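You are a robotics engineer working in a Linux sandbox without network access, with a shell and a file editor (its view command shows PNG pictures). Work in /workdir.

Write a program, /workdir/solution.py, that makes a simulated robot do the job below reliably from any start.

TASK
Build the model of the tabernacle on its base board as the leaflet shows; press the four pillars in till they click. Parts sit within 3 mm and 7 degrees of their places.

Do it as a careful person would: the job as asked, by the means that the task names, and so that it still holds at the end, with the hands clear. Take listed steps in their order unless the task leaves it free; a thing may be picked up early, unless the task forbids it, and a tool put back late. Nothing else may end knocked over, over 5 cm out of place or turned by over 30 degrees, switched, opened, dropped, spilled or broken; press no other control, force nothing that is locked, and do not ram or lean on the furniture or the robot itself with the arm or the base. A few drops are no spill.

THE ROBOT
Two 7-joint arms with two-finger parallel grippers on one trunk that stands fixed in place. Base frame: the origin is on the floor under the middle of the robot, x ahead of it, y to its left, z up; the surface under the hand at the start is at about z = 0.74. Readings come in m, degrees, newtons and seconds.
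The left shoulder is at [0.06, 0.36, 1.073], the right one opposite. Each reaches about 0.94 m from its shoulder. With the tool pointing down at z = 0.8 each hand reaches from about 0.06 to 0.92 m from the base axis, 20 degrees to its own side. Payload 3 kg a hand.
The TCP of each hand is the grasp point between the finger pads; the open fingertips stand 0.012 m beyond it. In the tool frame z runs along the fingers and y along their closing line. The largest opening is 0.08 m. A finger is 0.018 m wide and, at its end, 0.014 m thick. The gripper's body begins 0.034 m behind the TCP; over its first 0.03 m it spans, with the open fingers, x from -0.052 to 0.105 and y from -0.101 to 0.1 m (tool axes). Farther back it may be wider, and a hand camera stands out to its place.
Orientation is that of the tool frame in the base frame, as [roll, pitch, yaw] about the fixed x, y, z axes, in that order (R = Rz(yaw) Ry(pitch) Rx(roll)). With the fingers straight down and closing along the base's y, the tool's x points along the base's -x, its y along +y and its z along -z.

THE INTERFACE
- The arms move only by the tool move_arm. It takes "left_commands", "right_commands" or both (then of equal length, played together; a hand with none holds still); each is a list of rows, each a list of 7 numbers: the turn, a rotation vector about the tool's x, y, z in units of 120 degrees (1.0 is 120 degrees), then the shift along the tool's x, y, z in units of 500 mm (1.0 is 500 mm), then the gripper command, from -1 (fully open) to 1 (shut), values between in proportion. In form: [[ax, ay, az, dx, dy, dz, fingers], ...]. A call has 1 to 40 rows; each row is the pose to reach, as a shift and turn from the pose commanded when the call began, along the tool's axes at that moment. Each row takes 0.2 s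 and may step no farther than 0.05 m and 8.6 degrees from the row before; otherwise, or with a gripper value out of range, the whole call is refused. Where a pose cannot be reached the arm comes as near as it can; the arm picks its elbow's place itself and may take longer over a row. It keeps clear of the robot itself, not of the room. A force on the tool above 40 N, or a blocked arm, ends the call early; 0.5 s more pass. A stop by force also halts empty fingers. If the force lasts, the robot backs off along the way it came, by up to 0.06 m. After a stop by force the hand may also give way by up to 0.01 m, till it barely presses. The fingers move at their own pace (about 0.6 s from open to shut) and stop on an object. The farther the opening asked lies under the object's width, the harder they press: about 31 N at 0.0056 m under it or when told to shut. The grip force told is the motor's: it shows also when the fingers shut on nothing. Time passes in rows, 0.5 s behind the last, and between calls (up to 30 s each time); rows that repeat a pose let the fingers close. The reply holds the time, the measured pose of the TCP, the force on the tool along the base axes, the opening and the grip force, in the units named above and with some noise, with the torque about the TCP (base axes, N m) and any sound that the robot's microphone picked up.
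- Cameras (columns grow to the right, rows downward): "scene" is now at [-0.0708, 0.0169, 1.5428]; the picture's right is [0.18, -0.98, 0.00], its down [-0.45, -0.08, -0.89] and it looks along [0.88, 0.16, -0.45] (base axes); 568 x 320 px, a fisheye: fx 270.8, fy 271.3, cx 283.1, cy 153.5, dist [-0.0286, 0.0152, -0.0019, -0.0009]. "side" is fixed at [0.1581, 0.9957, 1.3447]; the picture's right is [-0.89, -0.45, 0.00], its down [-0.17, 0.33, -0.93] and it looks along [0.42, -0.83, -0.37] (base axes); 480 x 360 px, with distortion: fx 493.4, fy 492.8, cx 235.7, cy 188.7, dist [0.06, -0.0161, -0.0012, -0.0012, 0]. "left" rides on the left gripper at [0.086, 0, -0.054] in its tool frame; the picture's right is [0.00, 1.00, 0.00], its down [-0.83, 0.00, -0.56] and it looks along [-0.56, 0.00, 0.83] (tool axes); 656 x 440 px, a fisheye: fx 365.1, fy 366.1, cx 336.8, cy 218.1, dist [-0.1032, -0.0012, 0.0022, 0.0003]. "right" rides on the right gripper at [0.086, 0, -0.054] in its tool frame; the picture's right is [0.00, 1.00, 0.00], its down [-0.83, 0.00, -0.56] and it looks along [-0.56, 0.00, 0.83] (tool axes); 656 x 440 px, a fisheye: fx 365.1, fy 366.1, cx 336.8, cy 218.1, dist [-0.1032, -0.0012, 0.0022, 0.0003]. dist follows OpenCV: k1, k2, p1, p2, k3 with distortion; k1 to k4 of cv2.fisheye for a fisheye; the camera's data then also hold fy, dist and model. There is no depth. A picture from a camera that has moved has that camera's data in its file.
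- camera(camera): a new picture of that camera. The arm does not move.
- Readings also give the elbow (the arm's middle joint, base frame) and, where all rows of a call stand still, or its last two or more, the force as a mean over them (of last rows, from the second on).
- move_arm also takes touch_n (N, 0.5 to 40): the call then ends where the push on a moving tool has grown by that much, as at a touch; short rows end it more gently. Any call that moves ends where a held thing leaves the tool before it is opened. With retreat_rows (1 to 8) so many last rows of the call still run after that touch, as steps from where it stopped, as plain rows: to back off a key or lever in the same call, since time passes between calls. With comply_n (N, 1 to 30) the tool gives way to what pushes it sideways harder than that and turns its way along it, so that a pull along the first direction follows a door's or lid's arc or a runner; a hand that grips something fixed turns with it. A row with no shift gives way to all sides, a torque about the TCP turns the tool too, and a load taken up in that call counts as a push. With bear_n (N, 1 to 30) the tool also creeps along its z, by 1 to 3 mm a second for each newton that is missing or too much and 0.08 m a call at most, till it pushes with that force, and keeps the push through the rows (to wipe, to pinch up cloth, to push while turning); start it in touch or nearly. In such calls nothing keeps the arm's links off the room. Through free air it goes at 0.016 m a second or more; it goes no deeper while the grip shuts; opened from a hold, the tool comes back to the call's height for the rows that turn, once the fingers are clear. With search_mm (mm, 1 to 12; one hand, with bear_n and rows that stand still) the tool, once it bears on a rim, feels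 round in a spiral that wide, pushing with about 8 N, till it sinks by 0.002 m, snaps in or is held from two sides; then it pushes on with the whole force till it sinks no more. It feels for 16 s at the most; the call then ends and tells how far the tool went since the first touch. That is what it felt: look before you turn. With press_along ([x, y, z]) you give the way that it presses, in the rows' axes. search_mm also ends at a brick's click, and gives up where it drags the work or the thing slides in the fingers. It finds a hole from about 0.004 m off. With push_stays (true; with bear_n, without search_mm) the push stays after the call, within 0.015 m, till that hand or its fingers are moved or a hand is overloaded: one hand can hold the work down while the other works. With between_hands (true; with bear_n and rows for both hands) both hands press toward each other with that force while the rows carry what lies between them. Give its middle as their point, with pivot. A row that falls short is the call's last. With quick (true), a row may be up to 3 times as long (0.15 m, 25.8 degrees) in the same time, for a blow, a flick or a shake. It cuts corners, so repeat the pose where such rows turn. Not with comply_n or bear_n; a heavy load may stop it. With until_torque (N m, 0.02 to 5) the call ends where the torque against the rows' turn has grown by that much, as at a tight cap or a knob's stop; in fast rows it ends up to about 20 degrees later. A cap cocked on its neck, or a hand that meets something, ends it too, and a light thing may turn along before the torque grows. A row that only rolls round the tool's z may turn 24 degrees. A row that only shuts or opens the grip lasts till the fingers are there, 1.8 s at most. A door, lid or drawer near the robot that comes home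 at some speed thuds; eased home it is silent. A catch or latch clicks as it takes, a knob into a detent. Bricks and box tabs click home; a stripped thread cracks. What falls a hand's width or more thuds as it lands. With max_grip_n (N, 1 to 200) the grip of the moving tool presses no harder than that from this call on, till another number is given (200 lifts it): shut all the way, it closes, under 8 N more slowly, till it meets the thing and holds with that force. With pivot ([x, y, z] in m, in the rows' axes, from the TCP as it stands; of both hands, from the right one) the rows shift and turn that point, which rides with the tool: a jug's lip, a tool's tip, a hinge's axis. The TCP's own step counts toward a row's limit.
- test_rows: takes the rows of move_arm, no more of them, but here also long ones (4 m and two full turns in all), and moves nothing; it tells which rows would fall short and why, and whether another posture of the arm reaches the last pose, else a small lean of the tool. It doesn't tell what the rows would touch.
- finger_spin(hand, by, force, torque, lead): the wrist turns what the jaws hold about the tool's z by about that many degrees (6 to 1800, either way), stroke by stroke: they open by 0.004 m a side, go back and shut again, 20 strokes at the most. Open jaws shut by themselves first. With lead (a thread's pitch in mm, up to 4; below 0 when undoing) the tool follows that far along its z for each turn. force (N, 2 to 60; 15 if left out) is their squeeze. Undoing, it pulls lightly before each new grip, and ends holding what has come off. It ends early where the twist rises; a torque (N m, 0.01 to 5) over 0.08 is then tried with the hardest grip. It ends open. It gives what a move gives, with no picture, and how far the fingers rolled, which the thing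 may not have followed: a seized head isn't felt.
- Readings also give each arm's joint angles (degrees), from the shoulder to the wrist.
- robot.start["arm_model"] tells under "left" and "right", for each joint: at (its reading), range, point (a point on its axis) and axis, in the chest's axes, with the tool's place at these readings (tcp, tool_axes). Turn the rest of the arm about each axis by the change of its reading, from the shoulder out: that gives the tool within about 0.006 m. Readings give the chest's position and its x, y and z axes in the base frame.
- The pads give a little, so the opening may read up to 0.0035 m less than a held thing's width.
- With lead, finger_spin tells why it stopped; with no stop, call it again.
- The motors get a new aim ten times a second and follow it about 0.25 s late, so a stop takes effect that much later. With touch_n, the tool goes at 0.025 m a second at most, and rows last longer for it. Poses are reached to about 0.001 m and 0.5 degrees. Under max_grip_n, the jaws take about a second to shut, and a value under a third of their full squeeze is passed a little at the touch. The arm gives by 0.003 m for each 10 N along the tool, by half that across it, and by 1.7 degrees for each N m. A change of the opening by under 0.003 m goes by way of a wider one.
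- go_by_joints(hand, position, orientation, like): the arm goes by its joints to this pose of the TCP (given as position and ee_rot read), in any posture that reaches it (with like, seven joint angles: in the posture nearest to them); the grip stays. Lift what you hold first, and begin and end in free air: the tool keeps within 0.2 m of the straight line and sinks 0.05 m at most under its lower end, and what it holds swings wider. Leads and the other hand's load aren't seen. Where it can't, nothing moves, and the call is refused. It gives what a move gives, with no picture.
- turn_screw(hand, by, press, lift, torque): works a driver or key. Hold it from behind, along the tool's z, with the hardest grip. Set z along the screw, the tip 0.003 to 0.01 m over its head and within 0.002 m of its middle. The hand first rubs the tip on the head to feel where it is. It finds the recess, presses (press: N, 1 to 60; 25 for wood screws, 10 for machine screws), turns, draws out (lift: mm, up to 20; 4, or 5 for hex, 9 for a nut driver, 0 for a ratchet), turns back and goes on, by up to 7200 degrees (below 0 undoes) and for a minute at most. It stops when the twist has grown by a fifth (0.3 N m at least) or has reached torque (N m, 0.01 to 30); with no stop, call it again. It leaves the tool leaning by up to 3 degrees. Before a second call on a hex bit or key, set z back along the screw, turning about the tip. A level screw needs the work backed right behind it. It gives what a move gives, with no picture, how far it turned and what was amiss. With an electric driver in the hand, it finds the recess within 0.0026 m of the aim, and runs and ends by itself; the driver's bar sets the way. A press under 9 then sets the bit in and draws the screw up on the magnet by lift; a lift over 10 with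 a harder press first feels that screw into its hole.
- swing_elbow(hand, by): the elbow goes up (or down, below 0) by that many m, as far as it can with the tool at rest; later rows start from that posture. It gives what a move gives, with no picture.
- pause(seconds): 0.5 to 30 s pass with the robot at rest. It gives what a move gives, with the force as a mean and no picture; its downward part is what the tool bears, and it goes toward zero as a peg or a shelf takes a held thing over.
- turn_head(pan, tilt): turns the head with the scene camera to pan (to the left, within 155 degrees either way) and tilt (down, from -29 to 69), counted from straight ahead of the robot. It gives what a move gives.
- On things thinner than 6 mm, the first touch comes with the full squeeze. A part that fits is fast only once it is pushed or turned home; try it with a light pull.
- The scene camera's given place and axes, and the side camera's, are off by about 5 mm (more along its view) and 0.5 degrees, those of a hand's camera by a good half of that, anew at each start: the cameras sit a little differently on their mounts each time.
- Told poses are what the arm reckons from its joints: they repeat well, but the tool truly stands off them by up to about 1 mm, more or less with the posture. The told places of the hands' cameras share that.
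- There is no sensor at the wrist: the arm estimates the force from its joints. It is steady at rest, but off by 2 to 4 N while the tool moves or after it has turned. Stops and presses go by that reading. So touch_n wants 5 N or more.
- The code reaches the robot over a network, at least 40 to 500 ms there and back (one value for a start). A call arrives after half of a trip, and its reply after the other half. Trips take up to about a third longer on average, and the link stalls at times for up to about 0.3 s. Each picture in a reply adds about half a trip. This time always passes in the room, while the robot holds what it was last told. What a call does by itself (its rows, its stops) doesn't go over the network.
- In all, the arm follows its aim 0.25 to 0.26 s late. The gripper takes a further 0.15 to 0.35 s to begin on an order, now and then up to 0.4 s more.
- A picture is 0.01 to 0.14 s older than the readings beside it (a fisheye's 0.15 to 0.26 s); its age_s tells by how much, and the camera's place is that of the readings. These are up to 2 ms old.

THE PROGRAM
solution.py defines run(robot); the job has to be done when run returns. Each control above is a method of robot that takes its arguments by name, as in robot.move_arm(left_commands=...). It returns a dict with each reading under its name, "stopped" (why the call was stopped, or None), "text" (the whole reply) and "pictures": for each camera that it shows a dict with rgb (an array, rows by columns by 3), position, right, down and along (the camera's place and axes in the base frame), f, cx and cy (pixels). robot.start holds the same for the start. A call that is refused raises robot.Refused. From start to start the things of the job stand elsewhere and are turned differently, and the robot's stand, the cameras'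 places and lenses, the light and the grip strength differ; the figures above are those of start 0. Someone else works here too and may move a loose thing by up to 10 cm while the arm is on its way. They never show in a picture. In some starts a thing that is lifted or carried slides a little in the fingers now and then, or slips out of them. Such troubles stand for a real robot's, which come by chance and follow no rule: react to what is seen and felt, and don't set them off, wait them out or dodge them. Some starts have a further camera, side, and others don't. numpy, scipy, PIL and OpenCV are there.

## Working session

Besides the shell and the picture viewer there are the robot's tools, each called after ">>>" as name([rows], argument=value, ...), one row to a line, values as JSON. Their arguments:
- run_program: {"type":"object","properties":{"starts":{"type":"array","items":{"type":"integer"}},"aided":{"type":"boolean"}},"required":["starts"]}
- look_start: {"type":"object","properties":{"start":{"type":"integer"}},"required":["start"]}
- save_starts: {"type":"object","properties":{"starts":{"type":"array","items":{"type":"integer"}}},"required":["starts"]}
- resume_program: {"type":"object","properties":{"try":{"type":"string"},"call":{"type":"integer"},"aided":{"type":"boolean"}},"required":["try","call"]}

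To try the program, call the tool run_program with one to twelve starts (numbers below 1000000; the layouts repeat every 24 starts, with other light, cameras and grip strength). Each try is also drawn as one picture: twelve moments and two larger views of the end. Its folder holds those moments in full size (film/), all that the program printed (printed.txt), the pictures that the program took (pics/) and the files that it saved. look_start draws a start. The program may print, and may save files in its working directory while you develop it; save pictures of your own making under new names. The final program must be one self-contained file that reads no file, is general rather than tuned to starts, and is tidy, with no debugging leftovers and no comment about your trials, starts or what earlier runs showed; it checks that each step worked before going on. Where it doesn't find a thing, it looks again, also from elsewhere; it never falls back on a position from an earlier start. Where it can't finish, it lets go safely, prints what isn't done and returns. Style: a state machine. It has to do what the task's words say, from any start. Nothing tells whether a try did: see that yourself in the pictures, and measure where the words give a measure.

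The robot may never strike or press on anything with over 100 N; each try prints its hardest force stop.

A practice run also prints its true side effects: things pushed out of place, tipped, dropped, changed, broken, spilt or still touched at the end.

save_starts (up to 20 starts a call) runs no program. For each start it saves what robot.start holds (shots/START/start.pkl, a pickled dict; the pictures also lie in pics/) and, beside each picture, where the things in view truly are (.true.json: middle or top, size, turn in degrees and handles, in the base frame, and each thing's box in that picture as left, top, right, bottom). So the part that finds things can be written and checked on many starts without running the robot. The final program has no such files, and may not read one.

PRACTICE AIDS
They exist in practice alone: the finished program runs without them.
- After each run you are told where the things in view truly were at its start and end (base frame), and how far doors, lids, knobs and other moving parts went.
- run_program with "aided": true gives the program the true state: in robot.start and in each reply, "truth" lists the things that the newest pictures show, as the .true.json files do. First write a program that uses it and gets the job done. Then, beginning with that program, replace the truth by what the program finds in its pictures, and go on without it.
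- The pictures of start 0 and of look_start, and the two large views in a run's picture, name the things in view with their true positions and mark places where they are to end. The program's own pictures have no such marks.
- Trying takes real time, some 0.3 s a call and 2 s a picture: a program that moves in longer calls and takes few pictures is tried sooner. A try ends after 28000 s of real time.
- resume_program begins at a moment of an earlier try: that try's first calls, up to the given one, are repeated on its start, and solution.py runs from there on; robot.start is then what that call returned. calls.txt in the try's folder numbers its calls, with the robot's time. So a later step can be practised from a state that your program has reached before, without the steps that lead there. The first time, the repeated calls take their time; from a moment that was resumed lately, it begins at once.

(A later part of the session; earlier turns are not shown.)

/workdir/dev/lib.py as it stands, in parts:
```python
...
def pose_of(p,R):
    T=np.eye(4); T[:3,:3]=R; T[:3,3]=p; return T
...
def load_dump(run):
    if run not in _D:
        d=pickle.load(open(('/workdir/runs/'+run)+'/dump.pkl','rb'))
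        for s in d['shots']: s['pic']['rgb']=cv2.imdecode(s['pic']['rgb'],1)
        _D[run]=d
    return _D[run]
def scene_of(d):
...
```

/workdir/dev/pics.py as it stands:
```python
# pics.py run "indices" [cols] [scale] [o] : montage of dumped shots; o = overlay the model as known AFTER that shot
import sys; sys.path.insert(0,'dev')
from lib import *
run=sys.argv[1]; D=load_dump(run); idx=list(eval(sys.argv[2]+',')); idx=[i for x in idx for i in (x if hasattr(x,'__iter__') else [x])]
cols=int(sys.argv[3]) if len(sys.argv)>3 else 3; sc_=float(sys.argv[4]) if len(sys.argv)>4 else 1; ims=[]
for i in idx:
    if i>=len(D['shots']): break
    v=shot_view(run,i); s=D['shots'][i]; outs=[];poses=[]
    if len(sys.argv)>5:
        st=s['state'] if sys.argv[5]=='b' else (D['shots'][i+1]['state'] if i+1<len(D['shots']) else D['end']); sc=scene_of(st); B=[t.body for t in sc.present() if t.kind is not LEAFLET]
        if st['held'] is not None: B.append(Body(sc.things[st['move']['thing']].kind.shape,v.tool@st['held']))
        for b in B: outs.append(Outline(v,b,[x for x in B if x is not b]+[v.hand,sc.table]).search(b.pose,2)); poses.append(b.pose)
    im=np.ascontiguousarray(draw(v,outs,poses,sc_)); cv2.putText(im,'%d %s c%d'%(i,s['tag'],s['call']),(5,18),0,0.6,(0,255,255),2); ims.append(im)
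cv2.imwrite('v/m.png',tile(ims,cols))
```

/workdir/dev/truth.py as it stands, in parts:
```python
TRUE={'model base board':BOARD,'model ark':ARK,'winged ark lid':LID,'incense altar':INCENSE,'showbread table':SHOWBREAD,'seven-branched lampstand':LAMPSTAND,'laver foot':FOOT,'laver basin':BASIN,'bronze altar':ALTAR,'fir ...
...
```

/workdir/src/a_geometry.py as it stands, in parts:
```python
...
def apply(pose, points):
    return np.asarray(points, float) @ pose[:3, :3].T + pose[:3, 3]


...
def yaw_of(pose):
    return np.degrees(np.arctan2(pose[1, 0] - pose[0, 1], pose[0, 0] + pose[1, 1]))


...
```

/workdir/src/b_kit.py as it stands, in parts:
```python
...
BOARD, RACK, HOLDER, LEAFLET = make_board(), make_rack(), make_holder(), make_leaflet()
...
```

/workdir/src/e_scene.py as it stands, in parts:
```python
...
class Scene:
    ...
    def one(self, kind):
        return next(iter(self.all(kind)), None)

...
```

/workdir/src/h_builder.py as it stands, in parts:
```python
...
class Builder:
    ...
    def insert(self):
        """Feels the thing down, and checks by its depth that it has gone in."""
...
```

```bash
cd /workdir; sed -n 1,282p src/a_geometry.py
```

```text
"""Builds the tabernacle model on its base board with two arms and their hand cameras.

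Lengths are in m and angles in degrees, but the kit is described in mm. A pose is a 4 x 4 matrix.
"""
import contextlib
import enum
import functools
import itertools
import re

import cv2
import numpy as np
from scipy.spatial.transform import Rotation

MM = 0.001
UP = np.array([0.0, 0.0, 1.0])


# ---------------------------------------------------------------- poses

def shift(x=0.0, y=0.0, z=0.0):
    pose = np.eye(4)
    pose[:3, 3] = x, y, z
    return pose


def turn(axis, degrees):
    c, s = np.cos(np.radians(degrees)), np.sin(np.radians(degrees))
    i, j = {'x': (1, 2), 'y': (2, 0), 'z': (0, 1)}[axis]
    pose = np.eye(4)
    pose[i, i], pose[i, j], pose[j, i], pose[j, j] = c, -s, s, c
    return pose


def upright(x, y, z, yaw):
    return shift(x, y, z) @ turn('z', yaw)


def nudge(six):
    """The pose made by a shift and a rotation vector in degrees."""
    pose = shift(*six[:3])
    pose[:3, :3] = cv2.Rodrigues(np.radians(np.asarray(six[3:], float)))[0]
    return pose


def six_of(pose):
    return np.r_[pose[:3, 3], Rotation.from_matrix(pose[:3, :3]).as_rotvec(degrees=True)]


def inverse(pose):
    back = np.eye(4)
    back[:3, :3] = pose[:3, :3].T
    back[:3, 3] = -pose[:3, :3].T @ pose[:3, 3]
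    return back


def apply(pose, points):
    return np.asarray(points, float) @ pose[:3, :3].T + pose[:3, 3]


def unit(vectors):
    return vectors / (np.linalg.norm(vectors, axis=-1, keepdims=True) + 1e-12)


def yaw_of(pose):
    return np.degrees(np.arctan2(pose[1, 0] - pose[0, 1], pose[0, 0] + pose[1, 1]))


def lean_of(pose):
    return np.degrees(np.arccos(np.clip(pose[2, 2], -1, 1)))


def apart(a, b):
    """Distance and angle between two poses."""
    six = six_of(inverse(a) @ b)
    return np.linalg.norm(six[:3]), np.linalg.norm(six[3:])


# ---------------------------------------------------------------- solids

COLOURS = {
    'unknown': (120, 120, 120), 'table': (85, 99, 114), 'wood': (176, 154, 110), 'recess': (132, 115, 83),
    'silver': (175, 174, 165), 'hole': (48, 45, 39), 'gold': (160, 124, 34), 'bronze': (135, 77, 37),
    'flame': (215, 92, 33), 'water': (70, 137, 182), 'bread': (196, 178, 132), 'grey': (112, 108, 97),
    'coal': (60, 46, 39), 'red': (165, 58, 58), 'purple': (98, 70, 130), 'paper': (195, 191, 177),
    'hidden': (120, 120, 120)}
PAINT = {name: index for index, name in enumerate(COLOURS)}


class Solid:
    """A convex body between two rings of corners, given in mm; its side edges may be those of a round surface."""

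    def __init__(self, lower, upper, paint, rounded=False):
        lower, upper = np.asarray(lower, float) * MM, np.asarray(upper, float) * MM
        self.lower, self.upper, self.paint, self.rounded = lower, upper, PAINT[paint], rounded
        self.corners = np.r_[lower, upper]
        self.centre = self.corners.mean(0)
        self.radius = np.linalg.norm(self.corners - self.centre, axis=1).max()
        sides = np.cross(np.roll(upper, -1, 0) - lower, upper - np.roll(lower, -1, 0))
        caps = [np.cross(ring - ring.mean(0), np.roll(ring, -1, 0) - ring.mean(0)).sum(0) for ring in (lower, upper)]
        normals, anchors = unit(np.r_[sides, caps]), np.r_[lower, lower[:1], upper[:1]]
        self.normals = normals * np.sign(np.sum(normals * (anchors - self.centre), 1))[:, None]
        self.offsets = np.sum(self.normals * anchors, 1)

    def at(self, pose):
        return Solid(apply(pose, self.lower) / MM, apply(pose, self.upper) / MM, list(PAINT)[self.paint], self.rounded)

    def edges(self):
        """Each edge as its two ends, the normals of its two faces and whether it is only a facet's border."""
        count = len(self.lower)
        for i in range(count):
            j = (i + 1) % count
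            yield self.lower[i], self.lower[j], self.normals[i], self.normals[count], False
            yield self.upper[i], self.upper[j], self.normals[i], self.normals[count + 1], False
            yield self.lower[j], self.upper[j], self.normals[i], self.normals[j], self.rounded


def rectangle(x, y, long, wide, z):
    return [(x + a * long / 2, y + b * wide / 2, z) for a, b in ((-1, -1), (1, -1), (1, 1), (-1, 1))]


def circle(x, y, radius, z, count):
    return [(x + radius * np.cos(a), y + radius * np.sin(a), z) for a in np.arange(count) * 2 * np.pi / count]


def block(x, y, long, wide, z0, z1, paint):
    return [Solid(rectangle(x, y, long, wide, z0), rectangle(x, y, long, wide, z1), paint)]


def lathe(x, y, profile, paint, count=24):
    """A round body from its profile, a list of (radius, height)."""
    rings = [circle(x, y, radius, z, count) for radius, z in profile]
    return [Solid(a, b, paint, True) for a, b in zip(rings, rings[1:]) if a[0][2] != b[0][2]]


def rod(a, b, radius, paint):
    a, b = np.array(a, float), np.array(b, float)
    across = np.linalg.svd((b - a)[None])[2][1:]
    ring = np.array(circle(0, 0, radius, 0, 10))[:, :2] @ across
    return [Solid(a + ring, b + ring, paint, True)]


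def fence(x, y, outer, bottom, top, z0, z1, paint):
    """Four walls round a pocket; outer, bottom and top are the (length, width) of the outside and of the pocket."""
    rings = [rectangle(x, y, *size, z) for size, z in ((outer, z0), (bottom, z0), (outer, z1), (top, z1))]
    a, b, c, d = rings
    return [Solid([a[k - 1], a[k], b[k], b[k - 1]], [c[k - 1], c[k], d[k], d[k - 1]], paint) for k in range(4)]


def hoop(inner, outer, z0, z1, paint, count=32):
    a, b, c, d = (circle(0, 0, radius, z, count) for z in (z0, z1) for radius in (outer, inner))
    return [Solid([a[k - 1], a[k], b[k], b[k - 1]], [c[k - 1], c[k], d[k], d[k - 1]], paint) for k in range(count)]


def patch(x, y, long, wide, z, paint):
    """The mouth of a pocket, drawn on the face that it is cut into."""
    return block(x, y, long, wide, z - 0.02, z + 0.02, paint)


def spot(x, y, radius, z, paint):
    return lathe(x, y, [(radius, z - 0.02), (radius, z + 0.02)], paint)


class Shape:
    """A rigid body made of solids, with at least so many sample points along each of their edges."""

    def __init__(self, solids, spacing=1.5 * MM, least=1):
        self.solids = solids
        self.centres = np.array([solid.centre for solid in solids])
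        self.radii = np.array([solid.radius for solid in solids])
        self.corners = np.concatenate([solid.corners for solid in solids])
        self.low, self.high = self.corners.min(0), self.corners.max(0)
        self.centre = (self.low + self.high) / 2
        self.radius = np.linalg.norm(self.corners - self.centre, axis=1).max()
        rows = []
        for solid in solids:
            for number, (a, b, left, right, facet) in enumerate(solid.edges()):
                length = np.linalg.norm(b - a)
                if length < 0.3 * MM or (number % 3 == 0 and self.is_flat(solid)):
                    continue
                count = max(1 if solid.rounded else least, round(length / spacing))
                for part in (np.arange(count) + 0.5) / count:
                    rows.append(np.r_[a + part * (b - a), (b - a) / length, left, right, facet, min(1.0, length / spacing)])
        rows = np.array(rows)
        self.points, self.tangents, self.left, self.right = (rows[:, k:k + 3] for k in (0, 3, 6, 9))
        self.facet, self.share = rows[:, 12] > 0, rows[:, 13]

    @staticmethod
    def is_flat(solid):
        return np.linalg.norm(solid.upper[0] - solid.lower[0]) < 0.1 * MM


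class Body:
    """A shape at a pose."""

    def __init__(self, shape, pose):
        self.shape, self.pose = shape, pose

    @property
    def centre(self):
        return apply(self.pose, self.shape.centre)


def cast(eye, rays, bodies):
    """What each ray from the eye meets first: its distance, paint, face normal and the body's index (or -1)."""
    depth, paint = np.full(len(rays), np.inf), np.zeros(len(rays), int)
    normal, owner = np.zeros((len(rays), 3)), np.full(len(rays), -1)
    for number, body in enumerate(bodies):
        shape, start = body.shape, apply(inverse(body.pose), eye)
        own = rays @ body.pose[:3, :3]
        sight = shape.centre - start
        near = np.flatnonzero(sight @ sight - np.maximum(own @ sight, 0) ** 2 < shape.radius ** 2)
        if not len(near):
            continue
        sights = shape.centres - start
        close = np.sum(sights ** 2, 1) - np.maximum(own[near] @ sights.T, 0) ** 2 < shape.radii ** 2
        for index in np.flatnonzero(close.any(0)):
            solid, some = shape.solids[index], near[close[:, index]]
            slope = own[some] @ solid.normals.T
            reach = (solid.offsets - solid.normals @ start) / np.where(slope == 0, 1e-12, slope)
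            entries = np.where(slope < 0, reach, -np.inf)
            enter, leave = entries.max(1), np.where(slope >= 0, reach, np.inf).min(1)
            hit = (enter < leave) & (enter > 0) & (enter < depth[some])
            some = some[hit]
            depth[some], paint[some], owner[some] = enter[hit], solid.paint, number
            normal[some] = solid.normals[entries[hit].argmax(1)] @ body.pose[:3, :3].T
    return depth, paint, normal, owner


# ---------------------------------------------------------------- clearance

class Boxes:
    """Boxes as the poses of their middles and their half sizes."""

    def __init__(self, frames, halves):
        self.frames, self.halves = frames, halves

    @staticmethod
    def of(rows):
        """From rows of (x, y, long, wide, z0, z1) in mm."""
        rows = np.array(rows, float).reshape(-1, 6) * MM
        frames = np.array([shift(x, y, (z0 + z1) / 2) for x, y, _, _, z0, z1 in rows]).reshape(-1, 4, 4)
        return Boxes(frames, np.c_[rows[:, 2:4], rows[:, 5] - rows[:, 4]] / 2)

    def __add__(self, other):
        return Boxes(np.r_[self.frames, other.frames], np.r_[self.halves, other.halves])

    def at(self, pose):
        return Boxes(pose @ self.frames, self.halves)

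    def columns(self):
        """Upright boxes that enclose these and all that lies under them."""
        frames, halves = [], []
        for frame, half in zip(self.frames, self.halves):
            longest = np.argmax(np.linalg.norm(frame[:2, :3], axis=0) * half)
            level = turn('z', np.degrees(np.arctan2(frame[1, longest], frame[0, longest])))
            frames.append(shift(*frame[:3, 3] - 0.1 * UP) @ level)
            halves.append(np.abs(level[:3, :3].T @ frame[:3, :3]) @ half + 0.1 * UP)
        return Boxes(np.array(frames), np.array(halves))

    def clearance(self, poses, other, enough=0.03):
        """For each of the poses given to these boxes, at least how far they stay from the other boxes."""
        frames = (np.reshape(poses, (-1, 1, 4, 4)) @ self.frames).reshape(-1, 4, 4)
        halves = np.tile(self.halves, (len(frames) // len(self.halves), 1))
        spans = [np.einsum('nij,nj->ni', np.abs(f[:, :3, :3]), h) for f, h in ((frames, halves), (other.frames, other.halves))]
        gaps = np.abs(frames[:, None, :3, 3] - other.frames[:, :3, 3]) - spans[0][:, None] - spans[1]
        i, j = np.nonzero((gaps < enough).all(2))
        back = frames[i, :3, :3].transpose(0, 2, 1)
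        turned = back @ other.frames[j, :3, :3]
        offset = back @ (other.frames[j, :3, 3:] - frames[i, :3, 3:])
        theirs = turned.transpose(0, 2, 1)
        ours = np.broadcast_to(np.eye(3), theirs.shape)
        axes = np.concatenate([ours, theirs, unit(np.cross(ours[:, :, None], theirs[:, None])).reshape(-1, 9, 3)], 1)
        spaces = np.abs(axes @ offset) - np.abs(axes) @ halves[i, :, None] - np.abs(axes @ turned) @ other.halves[j, :, None]
        least = np.full(len(frames) // len(self.halves), enough)
        np.minimum.at(least, i // len(self.halves), spaces.max((1, 2)))
        return least

    def distance(self, points):
        """From each point to the nearest box."""
        local = np.einsum('...mi,mij->...mj', points[..., None, :] - self.frames[:, :3, 3], self.frames[:, :3, :3])
        return np.linalg.norm(np.maximum(np.abs(local) - self.halves, 0), axis=-1).min(-1)
```

```bash
cd /workdir; for s in 73 81 83; do python3 dev/lg.py 023_start$s 0 2000 s | tail -3 | cut -c1-600; done
```

```text
629 left end wall seat cost 1.0 slant 0 [0.5 -0.1 0.7]
667 left short wall seat cost 0.9 slant 0 [0.4 -1.2 2.9]
699 left long wall seat cost 1.4 slant 5 [0.8 -0.1 11.2] [-0.2 0.2 9.] [1.3 0 10.9] [-0.9 -0.4 10.6] [-0.1 0.1 10.5] [0.3 -1.6 10.4] [1.2 -0.5 10] [-1.1 0.4 8.5] [-0.1 2.1 7.3] <call 823 heard: pop> [0.3 -1.6 7.6] !!SETBACK a move ended early: the long wall does not go in RECOVER826
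723 right end wall seat cost 1.0 slant 0 [0.2 0.1 0]
753 left short wall seat cost 1.0 slant 0 [0.5 0.9 8.] [0.4 0.8 8.4] [1.7 -0.4 9.5] [-0.8 0.3 8.7] [0 -0.1 0.8]
829 left long wall seat cost 1.4 slant 5 [0.8 0.2 8.8] [0.7 -0.6 8.6] [1.2 -1. 8.3] [0.2 -1.3 8.2] [0.8 0.3 8.4] [1.1 -1.1 8.6] [1.2 -0.3 8.] [-0.5 0.1 8.7] [0.2 3.3 7.9] [0.4 -1.6 8.4] !!SETBACK a move ended early: the long wall does not go in RECOVER958
694 left end wall seat cost 1.0 slant 0 [0.5 0.1 2.2]
730 left short wall seat cost 0.9 slant 0 [0.8 -0.4 1.7]
762 left long wall seat cost 0.7 slant 0 [-0.7 -0.3 9.6] [0.6 0.2 11.2] [1.6 -0.1 11.6] [-1.2 0 9.2] [0.2 1.4 6.] [0 -1.2 12.4] [1.7 -0.6 12.7] [-1.7 -0.3 13.2] [0.6 2.1 11.6] [0.8 -2.1 12.3] !!SETBACK a move ended early: the long wall does not go in RECOVER888 <call 889 go_by_joints heard: pop>
```

```bash
cd /workdir; python3 dev/lg.py 023_start81 820 880 f | cut -c1-420; python3 dev/lg.py 023_start83 755 800 f | cut -c1-420; grep -i "wall" runs/023_start81/printed.txt | head; ls runs/023_start81
```

```text
INSERT 820 feel -> [0 -0.1 0.8] F [1.3 -1.5 5.] gap 4.4;
RELEASE 824
CHECK 827 |p132 B r2 q0.69 [0.2 0.1 0] [-0.1 -0.1 0] n266; short wall r2 q0.69 [0.2 -0.2 0] [-0.2 0 0.1] n65;
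CHOOSE 829 => left long wall seat cost 1.4 slant 5 open 5/19 at [717. 110.3 746.1] to [664.8 -152.7 760.6] (0s);
APPROACH 829 |p133 panel rack r5 q0.89 [-0.3 -0.2 -0.1] [0.1 -0.1 0.1] n483; long wall r5 q0.54 [0.6 0.1 0] [0.5 0 -0.3] n96; long wall r2 q0.53 [0.6 0.1 0] [0.5 0 -0.3] n98; long wall r9 q0.54 [0.6 0.1 0] [0.5 0 -0.3] n97;
GRASP 835 |p134 panel rack r2 q0.89 [0.1 0.1 0.2] [0 0 0] n504; long wall r2 q0.52 [-0.5 -0.1 0] [-0.2 0 0.1] n113; long wall r1 q0.51 [0.4 -0.2 0.1] [-0.2 0 0.2] n110; long wall r4 q0.52 [-0.5 -0.2 0] [-0.2 0 0.1] n113; shut 4.4 for 4.5;
CARRY 845 |p135 B r2 q0.70 [-0.3 0.1 -0.2] [0 -0.1 0] n253; long wall hand r2 q0.76 [-0.2 -1.2 0] [-0.1 -0.7 -0.1] n96;
ALIGN 851 |p136 B r2 q0.78 [0.4 0.2 0] [0 0 0.1] n230; long wall hand r2 q0.53 [0.2 -0.4 0] [0.1 -0.3 -0.9] n41; long wall hand r6 q0.65 [1.7 -0.9 -0.1] [-0.4 1.3 -0.3] n46; |p137 B r2 q0.71 [-0.1 0 0.1] [0 0 -0.1] n197; long wall hand r2 q0.67 [0 -0.2 0] [0.2 0.1 0.4] n44; long wall hand r6 q0.65 [0.6 -0.1 1.] [0.3 1.6 0.3] n47;
INSERT 859 feel -> [0.8 0.2 8.8] F [0.4 -0.1 3.3] gap 4.4;
ALIGN 864 |p138 B r2 q0.69 [-0.1 0 0] [0 0 0] n196; long wall hand r2 q0.69 [0 -0.3 0] [0.3 -0.3 0.2] n49; long wall hand r6 q0.72 [-0.4 -0.4 -1.4] [0.7 -1.9 0.2] n50;
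INSERT 868 feel -> [0.7 -0.6 8.6] F [-0.2 -0.3 1.] gap 4.4;
ALIGN 874 |p139 B r2 q0.71 [0.1 0 0.1] [0 0 0] n197; long wall hand r2 q0.68 [0 -0.1 0] [0.2 0.2 0.3] n48; long wall hand r6 q0.63 [0.6 -0.2 -0.4] [0.2 0.4 0.3] n51;
INSERT 878 feel -> [1.2 -1. 8.3] F [-0.2 -1.5 -1.3] gap 4.4;

RELEASE 758
CHECK 760 |p121 B r2 q0.80 [-0.2 0 0] [0 0 0] n210; short wall r2 q0.75 [0.2 -0.3 0] [-0.4 0 0.1] n85;
CHOOSE 762 => left long wall seat cost 0.7 slant 0 open 5/19 at [721.4 184.1 747.1] to [646.5 -104.3 761.4] (0s);
APPROACH 762 |p122 panel rack r5 q0.83 [0.5 -0.1 -0.1] [0 0 0.1] n517; long wall r5 q0.70 [0.3 0.1 0] [0.4 0 0] n130;
GRASP 768 |p123 panel rack r2 q0.89 [0.1 0.1 -0.1] [0 0 0] n508; long wall r2 q0.70 [0.1 -0.2 -0.1] [-0.2 0 -0.1] n120; shut 4.3 for 4.5;
CARRY 776 |p124 B r2 q0.68 [-0.6 0.2 0] [0 0 0] n241; long wall hand r2 q0.83 [0.4 1.5 0.1] [0.2 -0.2 0.2] n99;
ALIGN 782 |p125 B r2 q0.74 [0.6 0 -0.3] [0 0 0] n216; long wall hand r2 q0.72 [0.2 0.6 0] [0.3 -0.5 1.2] n59;
INSERT 786 feel -> [-0.7 -0.3 9.6] F [-3. -0.5 1.2] gap 4.3;
ALIGN 790 |p126 B r2 q0.74 [-0.1 0.1 0.3] [0.1 0 0] n207; long wall hand r2 q0.63 [0.3 0.7 0.1] [0.5 -0.4 1.3] n46; long wall hand r6 q0.75 [1.8 1.2 4.2] [0.6 6.2 0.8] n45;
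INSERT 794 feel -> [0.6 0.2 11.2] F [-0.1 0.7 1.2] gap 4.3;
ALIGN 800 |p127 B r2 q0.72 [0 -0.1 -0.2] [0 0 0] n207; long wall hand r2 q0.70 [0.2 1. 0.1] [0.8 -0.5 0.8] n56;
[958] a move ended early: the long wall does not go in
not done: long wall, red screen, purple veil
calls.txt
dump.pkl
film
film.png
log.txt
pics
printed.txt
solution.py
```

```bash
cd /workdir; python3 dev/pics.py 023_start81 "135,136,137,138" 2 1.3 o
```

```text
(no output)
```

View /workdir/v/m.png

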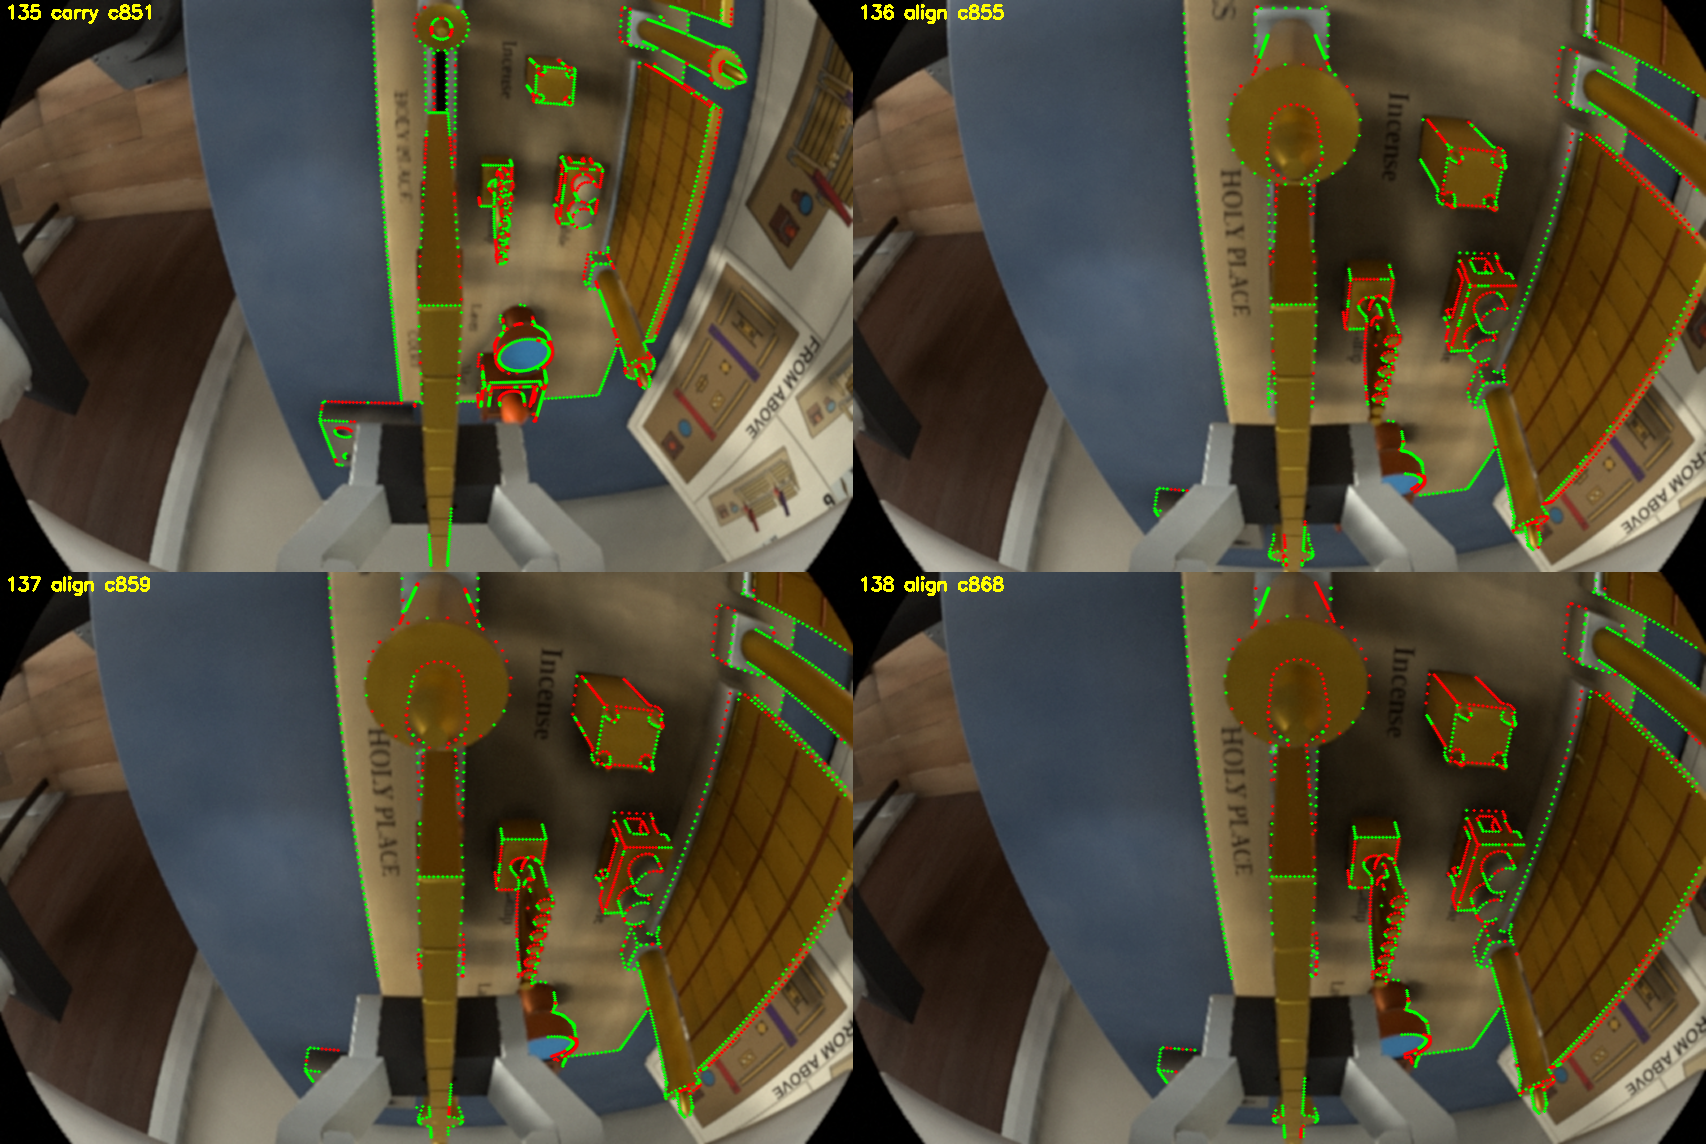

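```bash
cd /workdir; cat dev/t9.py; cat dev/truth.py; cat src/c_edges.py
```

```text
import sys; sys.path.insert(0,'dev')
from lib import *
run=sys.argv[1]; D=load_dump(run)
for i in eval(sys.argv[2]):
    s=D['shots'][i]; st=D['shots'][i+1]['state'] if i+1<len(D['shots']) else D['end']; sc=scene_of(st)
    th=sc.things[st['move']['thing']]; P=pose_of(s['p'],s['R'])@st['held'] if st['held'] is not None else th.pose
    c=[t for t in s['truth'] if TRUE.get(t['name']) is th.kind]
    if not c: print(i,'none'); continue
    t=min(c,key=lambda t:np.linalg.norm(np.array(t['centre'])-P[:3,3]))
    print(i,s['tag'],(apply(P,th.kind.shape.centre)*1e3).round(1),'foot %.1f'%(P[2,3]*1e3),{k:v for k,v in t.items() if k not in('box','name','boxes')})
TRUE={'model base board':BOARD,'model ark':ARK,'winged ark lid':LID,'incense altar':INCENSE,'showbread table':SHOWBREAD,'seven-branched lampstand':LAMPSTAND,'laver foot':FOOT,'laver basin':BASIN,'bronze altar':ALTAR,'fire grate':GRATE,'end wall panel':END_WALL,'short wall panel':SHORT_WALL,'long wall panel':LONG_WALL,'purple veil panel':VEIL,'red screen panel':SCREEN}
def true_bodies(truth):
    return [(TRUE[t['name']],upright(t['centre'][0],t['centre'][1],t['foot_top_z'][0],t['yaw'])) for t in truth if t['name'] in TRUE]
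def survey_dir(n): return glob.glob('/workdir/runs/01[234]_start%d'%(n+48))[0]
def load_survey(n): return pickle.load(open(survey_dir(n)+'/shots.pkl','rb'))
def layout_truth(n):
    seen={}
    for s in load_survey(n):
        for t in s['truth'] or []: seen.setdefault((t['name'],round(t['centre'][0]/0.03) if 'wall' in t['name'] else 0),t)
    return list(seen.values())


# ---------------------------------------------------------------- pictures and their edges

class View:
    """A picture of a hand camera, with the hand as it was at that time."""

    def __init__(self, side, picture, tool, gap, mount, balance):
        self.side, self.rgb = side, np.asarray(picture['rgb'], np.float32) * np.float32(balance)
        self.focal = np.array([picture['f'], picture['fy']])
        self.middle = np.array([picture['cx'], picture['cy']])
        self.angles = np.linspace(0, 1.35, 700)
        self.radii = self.angles * np.polyval(np.r_[picture['dist'][3::-1], 1], self.angles ** 2)
        self.told = shift(*picture['position'])
        self.told[:3, :3] = Rotation.from_matrix(np.c_[picture['right'], picture['down'], picture['along']]).as_matrix()
        self.tool, self.hand = tool, Body(hand_shape(round(gap / MM, 1)), tool)
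        self.pose = self.told @ mount
        self.light = cv2.blur(self.rgb.max(2), (7, 7))
        dark = (self.rgb.max(2) < 14).astype(np.uint8)
        rows, columns = np.indices(dark.shape)
        dark &= np.hypot(columns - self.middle[0], rows - self.middle[1]) > 0.45 * dark.shape[1]
        lit = 1 - cv2.morphologyEx(dark, cv2.MORPH_OPEN, np.ones((5, 5), np.uint8))
        self.room = cv2.distanceTransform(np.pad(lit, 1), cv2.DIST_L2, 3)[1:-1, 1:-1]

    def project_own(self, points):
        aside = np.hypot(points[..., 0], points[..., 1]) + 1e-12
        radius = np.interp(np.arctan2(aside, points[..., 2]), self.angles, self.radii, right=9.0)
        return self.middle + self.focal * points[..., :2] * (radius / aside)[..., None]

    def project(self, points):
        return self.project_own(apply(inverse(self.pose), points))

    def rays(self, pixels):
        flat = (pixels - self.middle) / self.focal
        angle = np.interp(np.linalg.norm(flat, axis=-1), self.radii, self.angles)[..., None]
        return np.concatenate([unit(flat) * np.sin(angle), np.cos(angle)], -1) @ self.pose[:3, :3].T

    def margin(self, pixels):
        """How many pixels each place lies inside the lit picture."""
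        return sample(self.room, pixels)

    @property
    def eye(self):
        return self.pose[:3, 3]


def sample(image, pixels):
    """The image's values at pixel places of any array shape; zero outside of it."""
    flat = np.asarray(pixels, np.float32).reshape(-1, 2)
    padded = np.zeros((len(flat) // 512 * 512 + 512, 2), np.float32)
    padded[:len(flat)] = flat
    values = cv2.remap(image, padded.reshape(-1, 512, 2), None, cv2.INTER_LINEAR)
    return values.reshape(len(padded), -1)[:len(flat)].reshape(np.shape(pixels)[:-1] + image.shape[2:])


def tint(rgb):
    """Colour without brightness, on a scale where a colour cast is only an offset."""
    logs = np.log(np.asarray(rgb, np.float32) + 10)
    return logs - logs.mean(-1, keepdims=True)


TINTS = tint(list(COLOURS.values()))
LIGHTNESS = np.log(np.mean(list(COLOURS.values()), 1))


class Outline:
    """The edge points of a body that a view should show, and where the picture does show them."""

    def __init__(self, view, body, others):
        self.view, shape = view, body.shape
        sight = shape.points - apply(inverse(body.pose), view.eye)
        left, right = np.sum(sight * shape.left, 1) < 0, np.sum(sight * shape.right, 1) < 0
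        index = np.flatnonzero(np.where(shape.facet, left != right, left | right))
        points = apply(body.pose, shape.points[index])
        pixels = view.project(points)
        along = view.project(points + shape.tangents[index] @ body.pose[:3, :3].T * MM) - pixels
        keep = (view.margin(pixels) > 5) & (np.linalg.norm(along, axis=1) > 0.25)
        index, points, pixels, along = index[keep], points[keep], pixels[keep], along[keep]
        across = unit(along) @ np.array([[0.0, 1.0], [-1.0, 0.0]])
        probes = view.rays(pixels + np.array([-1.6, -0.3, 0.3, 1.6])[:, None, None] * across).reshape(-1, 3)
        depth, paint, normal, owner = (a.reshape((5, len(index)) + a.shape[1:]) for a in cast(
            view.eye, np.r_[probes, unit(points - view.eye)], [body] + others))
        seen = (depth[4] > np.linalg.norm(points - view.eye, axis=1) - 0.4 * MM) & (owner[1:3] == 0).any(0)
        seen &= (paint != PAINT['hidden']).all(0) & (paint[0] == paint[1]) & (paint[2] == paint[3])
        crease = (np.sum(normal[1] * normal[2], 1) < 0.6) & (np.sum(normal[0] * normal[3], 1) < 0.6)
        keep = seen & ((paint[1] != paint[2]) | crease)
        self.index, self.across, self.paints = index[keep], across[keep], paint[1:3, keep]
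        self.points = shape.points[self.index]
        self.contrast = TINTS[self.paints[1]] - TINTS[self.paints[0]]
        self.coloured = (np.linalg.norm(self.contrast, axis=1) > 0.2) & (self.paints > 0).all(0)
        self.worth = shape.share[self.index] * np.minimum(1, np.linalg.norm(along[keep], axis=1) / 2)
        self.worth *= np.where(self.paints[0] == self.paints[1], 0.25, 1.0)
        self.worth *= np.clip((sample(view.light, pixels[keep]) - 10) / 25, 0.1, 1)
        self.outer = (owner[1] != owner[2])[keep] & self.coloured
        self.scale = view.focal[0] / np.linalg.norm(points[keep] - view.eye, axis=1)
        outward = (owner[1] == 0)[keep].astype(float) - (owner[2] == 0)[keep]
        self.swelling = np.c_[outward, outward * self.scale]
        self.found, self.weight = pixels[keep], np.zeros(len(self.index))

    def search(self, pose, reach):
        """Looks across each edge, with the body at this pose, for the likeliest step in colour within reach pixels."""
        self.reach = reach = np.broadcast_to(reach, len(self.index))
        if not len(self.index):
            return self
        pixels = self.view.project(apply(pose, self.points))
        steps = np.arange(-np.ceil(reach.max()) - 3, np.ceil(reach.max()) + 3.1, 0.5)
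        line = pixels[:, None] + steps[:, None] * self.across[:, None]
        along = (self.across @ np.array([[0.0, 1.0], [-1.0, 0.0]]))[:, None]
        rgb = sum(sample(self.view.rgb, line + k * along) for k in (-1.2, 0, 1.2)) / 3
        before, after = (rgb[:, :-12] + rgb[:, 2:-10]) / 2, (rgb[:, 10:-2] + rgb[:, 12:]) / 2
        slope = (rgb[:, 7:-5] + rgb[:, 8:-4] - rgb[:, 4:-8] - rgb[:, 5:-7]) / 2
        steps, size = steps[6:-6], np.linalg.norm(self.contrast, axis=1)[:, None]
        match = np.einsum('nkc,nc->nk', tint(after) - tint(before), unit(self.contrast)) / (0.6 * size + 1e-6)
        lighter = (LIGHTNESS[self.paints[1]] - LIGHTNESS[self.paints[0]])[:, None] * (self.paints > 0).all(0)[:, None]
        plain = np.where((np.abs(lighter) > 0.2) & (lighter * slope.sum(2) < 0), 0.1, 1.0)
        gate = np.where(self.coloured[:, None], np.clip(match, 0, 1) ** 2, plain)
        steep = np.linalg.norm(slope, axis=2)
        strength = np.minimum(steep / (rgb.mean((1, 2))[:, None] + 25), 0.5) ** 0.5 * gate
        peak = (steep >= np.roll(steep, 1, 1)) & (steep >= np.roll(steep, -1, 1)) & (steep > 5)
        peak[:, [0, -1]] = False
        peak &= (np.abs(steps) < reach[:, None] + 0.5) & (self.view.margin(line[:, 6:-6]) > 4)
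        score = peak * strength * np.exp(-0.5 * (steps / reach[:, None]) ** 2)
        rows, best = np.arange(len(score)), np.clip(score.argmax(1), 1, len(steps) - 2)
        a, b, c = (steep[rows, best + k] for k in (-1, 0, 1))
        offset = steps[best] + 0.5 * np.clip((a - c) / (2 * (a - 2 * b + c) - 1e-6), -0.5, 0.5)
        self.found = pixels + offset[:, None] * self.across
        self.weight = self.worth * np.clip((strength[rows, best] * peak[rows, best] - 0.1) / 0.35, 0, 1)
        self.weight *= np.where(self.outer, 1.0, np.minimum(1.0, (4 / reach) ** 3))
        return self

    def misses(self, in_camera):
        """How many pixels each found edge lies from the model's, with the body at this pose in the camera's frame."""
        return np.sum((self.view.project_own(apply(in_camera, self.points)) - self.found) * self.across, 1)


def settle(misses, weights, x, spread, scale, rounds=3):
    """Robust least squares: minimises the weighted misses, with a prior of the given spread around zero."""
    x, spread = np.array(x, float), np.asarray(spread, float)
    steps = np.minimum(spread, 1.0) * 1e-3
    for _ in range(rounds):
        now = misses(x)
        slopes = np.array([(misses(x + step) - now) / step.sum() for step in np.diag(steps)]).T * spread
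        robust = weights / (1 + (now / scale) ** 2) ** 2
        normal = slopes.T @ (slopes * robust[:, None]) + np.eye(len(x))
        x -= spread * np.linalg.solve(normal, slopes.T @ (robust * now) + x / spread)
    return x, spread * np.sqrt(np.diag(np.linalg.inv(normal)))


def spread_of(millimetres, degrees):
    """How far a pose may be off along and about its three axes."""
    return np.r_[np.broadcast_to(millimetres, 3) * MM, np.broadcast_to(degrees, 3)]


def agreement(outlines, misses):
    """The share of the expected edges that are found where they should be."""
    hits = np.concatenate([outline.weight for outline in outlines]) * np.exp(-0.5 * (misses / 1.2) ** 2)
    return hits.sum() / (sum(outline.worth.sum() for outline in outlines) + 3)


class Fit:
    """The pose of a body refined by the edges that some views show within reach mm of its own.

    The spread is meant in the frame, else in the body's axes. The outline may swell or shrink a little, in pixels
    and in size, so that this isn't taken for a change in distance.
    """

    SWELL = (0.3, 0.12 * MM)

    def __init__(self, views, body, others, spread, reach, frame=None):
        frame = body.pose if frame is None else frame
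        within = inverse(frame) @ body.pose
        cameras = [inverse(view.pose) @ frame for view in views]

        def misses(x):
            return np.concatenate([outline.misses(camera @ nudge(x[:6]) @ within) + outline.swelling @ x[6:]
                                   for outline, camera in zip(outlines, cameras)])

        x, self.pose = np.zeros(8), body.pose
        for number, power in enumerate(np.linspace(1, 0, 5)):
            if number % 2 == 0:
                outlines = [Outline(view, Body(body.shape, self.pose), others + [view.hand]) for view in views]
            for outline in outlines:
                outline.search(self.pose, 2 * np.clip(reach * MM * outline.scale / 2, 2, 20) ** power)
            weights, reaches = (np.concatenate([getattr(o, name) for o in outlines]) for name in ('weight', 'reach'))
            x, self.doubt = settle(misses, 0.5 * weights, x, np.r_[spread, self.SWELL], reaches / 2.5)
            self.pose = frame @ nudge(x[:6]) @ within
        self.six, self.outlines, self.quality = x, outlines, agreement(outlines, misses(x))


def best_fit(views, body, others, spread, reach, frame=None):
    """A fit within that reach; if it is poor, the best of it and of fits with other reaches."""
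    best = Fit(views, body, others, spread, reach, frame)
    for factor in (0.5, 1.8):
        if best.quality < 0.62:
            other = Fit(views, body, others, spread, factor * reach, frame)
            best = other if other.quality > best.quality + 0.03 else best
    return best


def calibrate(views, board, doubt, others):
    """Finds how a camera sits on its mount, and the board's pose within the doubt, from views of it from many sides."""
    def cameras(x):
        return [view.told @ nudge(x[6:12]) @ nudge(six) for view, six in zip(views, x[12:].reshape(-1, 6))]

    def misses(x):
        pose = board.pose @ nudge(x[:6])
        return np.concatenate([outline.misses(inverse(camera) @ pose) for outline, camera in zip(outlines, cameras(x))])

    spread = np.r_[doubt, spread_of(3, 0.5), np.tile(spread_of(0.4, 0.08), len(views))]
    x = np.zeros(len(spread))
    for reach in (30, 18, 10, 6, 4, 3, 2):
        body = Body(board.shape, board.pose @ nudge(x[:6]))
        for view, camera in zip(views, cameras(x)):
            view.pose = camera
        outlines = [Outline(view, body, others + [view.hand]).search(body.pose, reach) for view in views]
        x = settle(misses, 0.5 * np.concatenate([o.weight for o in outlines]), x, spread, max(0.8, reach / 2.5), 2)[0]
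    return nudge(x[6:12]), board.pose @ nudge(x[:6]), agreement(outlines, misses(x))
```

```bash
cd /workdir; cat > dev/t19.py <<'E'
# t19.py run "range" : in-hand estimate vs truth, in the goal's frame (x along the part, y across)
import sys; sys.path.insert(0,'dev')
from lib import *
run=sys.argv[1]; D=load_dump(run)
for i in eval(sys.argv[2]):
    if i>=len(D['shots']): break
    s=D['shots'][i]; st=D['shots'][i+1]['state'] if i+1<len(D['shots']) else D['end']; sc=scene_of(st)
    th=sc.things[st['move']['thing']]; P=pose_of(s['p'],s['R'])@st['held'] if st['held'] is not None else th.pose
    c=[t for t in s['truth'] if TRUE.get(t['name']) is th.kind]
    if not c or P is None: print(i,'none'); continue
    t=min(c,key=lambda t:np.linalg.norm(np.array(t['centre'])-P[:3,3]))
    b=[t for t in s['truth'] if t['name']=='model base board']; B=sc.one(BOARD).pose
    G=st['move']['goal']; e=G[:3,:3].T@(apply(P,th.kind.shape.centre)-t['centre'])*1e3
    eb=G[:3,:3].T@(B[:3,3]-np.r_[b[0]['centre'][:2],B[2,3]])*1e3 if b else 0
    print(i,s['tag'],th.kind.name,'est-true',e.round(1),'yaw %.1f'%((yaw_of(P)-t['yaw']+90)%180-90),'foot %.1f'%(P[2,3]*1e3-t['foot_top_z'][0]*1e3),'| board',np.round(eb,1),'yaw %.2f'%((yaw_of(B)-b[0]['yaw']+90)%180-90) if b else '',{k:v for k,v in t.items() if k not in('box','name','boxes','centre','foot_top_z','yaw','handles')})
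E
export OMP_NUM_THREADS=1; python3 dev/t19.py 023_start81 "range(133,147)"; python3 dev/t19.py 023_start83 "range(122,130)"; python3 dev/lg.py 023_start73 695 730 f | cut -c1-300
```

```text
133 approach long wall est-true [-1.3  2.2  0.8] yaw -0.8 foot 1.0 | board [-1.9  2.  -0. ] yaw -0.13 {'size': [0.108, 0.005, 0.076], 'tilt': 0}
134 grasp long wall est-true [-1.1  2.5  0.9] yaw -0.5 foot 1.1 | board [-1.9  2.  -0. ] yaw -0.13 {'size': [0.108, 0.005, 0.076], 'tilt': 0}
135 carry long wall est-true [-1.8  1.1  0.9] yaw -0.4 foot 1.1 | board [-1.6  2.  -0. ] yaw -0.10 {'size': [0.108, 0.005, 0.076], 'tilt': 0}
136 align long wall est-true [0.7 1.4 1. ] yaw 0.4 foot 1.2 | board [-2.   1.8 -0. ] yaw -0.03 {'size': [0.108, 0.005, 0.076], 'tilt': 0}
137 align long wall est-true [1.2 1.3 1. ] yaw -0.4 foot 3.2 | board [-1.9  1.8 -0. ] yaw -0.10 {'size': [0.108, 0.005, 0.076], 'tilt': 2}
138 align long wall est-true [0.6 1.7 1.6] yaw -0.2 foot 2.8 | board [-1.8  1.8 -0. ] yaw -0.07 {'size': [0.108, 0.005, 0.076], 'tilt': 2}
139 align long wall est-true [1.2 1.8 1.2] yaw -0.2 foot 2.4 | board [-1.9  1.8 -0. ] yaw -0.07 {'size': [0.108, 0.005, 0.076], 'tilt': 1}
140 align long wall est-true [1.6 1.7 1.4] yaw -0.1 foot 2.6 | board [-1.7  1.9 -0. ] yaw -0.11 {'size': [0.108, 0.005, 0.076], 'tilt': 2}
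141 align long wall est-true [1.4 1.3 1.3] yaw -0.3 foot 3.5 | board [-1.9  1.8 -0. ] yaw -0.10 {'size': [0.108, 0.005, 0.076], 'tilt': 2}
142 align long wall est-true [0.9 1.3 1.5] yaw 0.1 foot 2.7 | board [-2.   1.8 -0. ] yaw -0.08 {'size': [0.108, 0.005, 0.076], 'tilt': 2}
143 align long wall est-true [1.6 1.3 1.2] yaw -0.0 foot 3.4 | board [-1.9  1.9 -0. ] yaw -0.11 {'size': [0.108, 0.005, 0.076], 'tilt': 3}
144 align long wall est-true [1.  1.6 1.2] yaw -0.2 foot 3.4 | board [-1.7  1.9  0. ] yaw -0.12 {'size': [0.108, 0.005, 0.076], 'tilt': 3}
145 align long wall est-true [1.7 1.5 0.8] yaw -0.1 foot 3.0 | board [-1.9  1.8 -0. ] yaw -0.10 {'size': [0.108, 0.005, 0.076], 'tilt': 2}
146 align long wall est-true [1.4 1.2 1.1] yaw -0.1 foot 3.3 | board [-1.9  1.7 -0. ] yaw -0.13 {'size': [0.108, 0.005, 0.076], 'tilt': 3}
122 approach long wall est-true [-0.6 -1.9  1.8] yaw 0.1 foot 2.0 | board [-1.7 -2.1 -0. ] yaw 0.15 {'size': [0.108, 0.005, 0.076], 'tilt': 0}
123 grasp long wall est-true [-1.  -1.7  1.9] yaw 0.1 foot 2.1 | board [-1.7 -2.1 -0. ] yaw 0.15 {'size': [0.108, 0.005, 0.076], 'tilt': 0}
124 carry long wall est-true [-0.8 -2.1  2.6] yaw 0.2 foot 2.8 | board [-1.2 -2.3 -0. ] yaw 0.18 {'size': [0.108, 0.005, 0.076], 'tilt': 0}
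125 align long wall est-true [-1.7 -0.9  2.5] yaw -1.3 foot 2.7 | board [-1.8 -2.4 -0. ] yaw 0.19 {'size': [0.108, 0.005, 0.076], 'tilt': 1}
126 align long wall est-true [-0.5 -1.1  1.9] yaw -1.2 foot 3.1 | board [-1.7 -2.5 -0. ] yaw 0.18 {'size': [0.108, 0.005, 0.076], 'tilt': 1}
127 align long wall est-true [-0.9 -1.7  2.9] yaw -0.3 foot 3.1 | board [-1.7 -2.4 -0. ] yaw 0.19 {'size': [0.108, 0.005, 0.076], 'tilt': 0}
128 align long wall est-true [-1.  -1.5  2.2] yaw -0.6 foot 2.5 | board [-1.6 -2.6 -0. ] yaw 0.18 {'size': [0.108, 0.005, 0.076], 'tilt': 1}
129 align long wall est-true [-2.  -3.7  2.4] yaw 0.5 foot 2.8 | board [-1.6 -2.6 -0. ] yaw 0.19 {'size': [0.108, 0.005, 0.076], 'tilt': 1}

RELEASE 695
CHECK 697 |p115 B r2 q0.68 [1.7 -0.2 -0.2] [0 0 0] n250; short wall r2 q0.76 [1.3 -0.1 -0.1] [0 -0.2 0.4] n64;
CHOOSE 699 => left long wall seat cost 1.4 slant 5 open 5/19 at [718.9 126.7 746.] to [668.5 -147.4 760.4] (0s);
APPROACH 699 |p116 panel rack r5 q0.85 [1.7 0.2 0.1] [0.1 0 -0.2] n492; long wall r5 q0.60 [0.4 -0.1 0] [0.3 0 0] n101; long wall r2 q0.61 [0.4 -0.1 0] [0.3 0 0] n97; long wall r9 q0.61 [0.4 -0.1 0] [0.3 0 0] n105;
GRASP 705 |p117 panel rack r2 q0.88 [0.4 0.1 0.1] [-0.1 0 0.1] n503; long wall r2 q0.69 [-0.3 -0.2 0] [-0.2 0 0] n119; shut 4.5 for 4.5;
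CARRY 711 |p118 B r2 q0.74 [-1.3 0.2 0] [0 0 0] n218; long wall hand r2 q0.58 [0.2 0.7 0] [0.7 0.7 1.5] n165; long wall hand r6 q0.44 [-4.4 0.4 -9.7] [0.5 13.5 1.6] n97;
ALIGN 717 |p119 B r2 q0.76 [0 0.2 -0.2] [0.1 0 0] n219; long wall hand r2 q0.65 [0.4 0.9 0.1] [0.1 -0.8 1.6] n44; long wall hand r6 q0.64 [1.8 0.7 -0.6] [0.1 -0.5 1.6] n40;
INSERT 721 feel -> [0.8 -0.1 11.2] F [0.1 -0.5 1.6] gap 4.5;
ALIGN 727 |p120 B r2 q0.73 [0.4 0 0.2] [0 0 0] n229; long wall hand r2 q0.59 [0.5 0.7 0.1] [0.1 -0.7 1.6] n39; long wall hand r6 q0.71 [2.8 1.7 -1.5] [0.2 0.6 0.2] n58;
```

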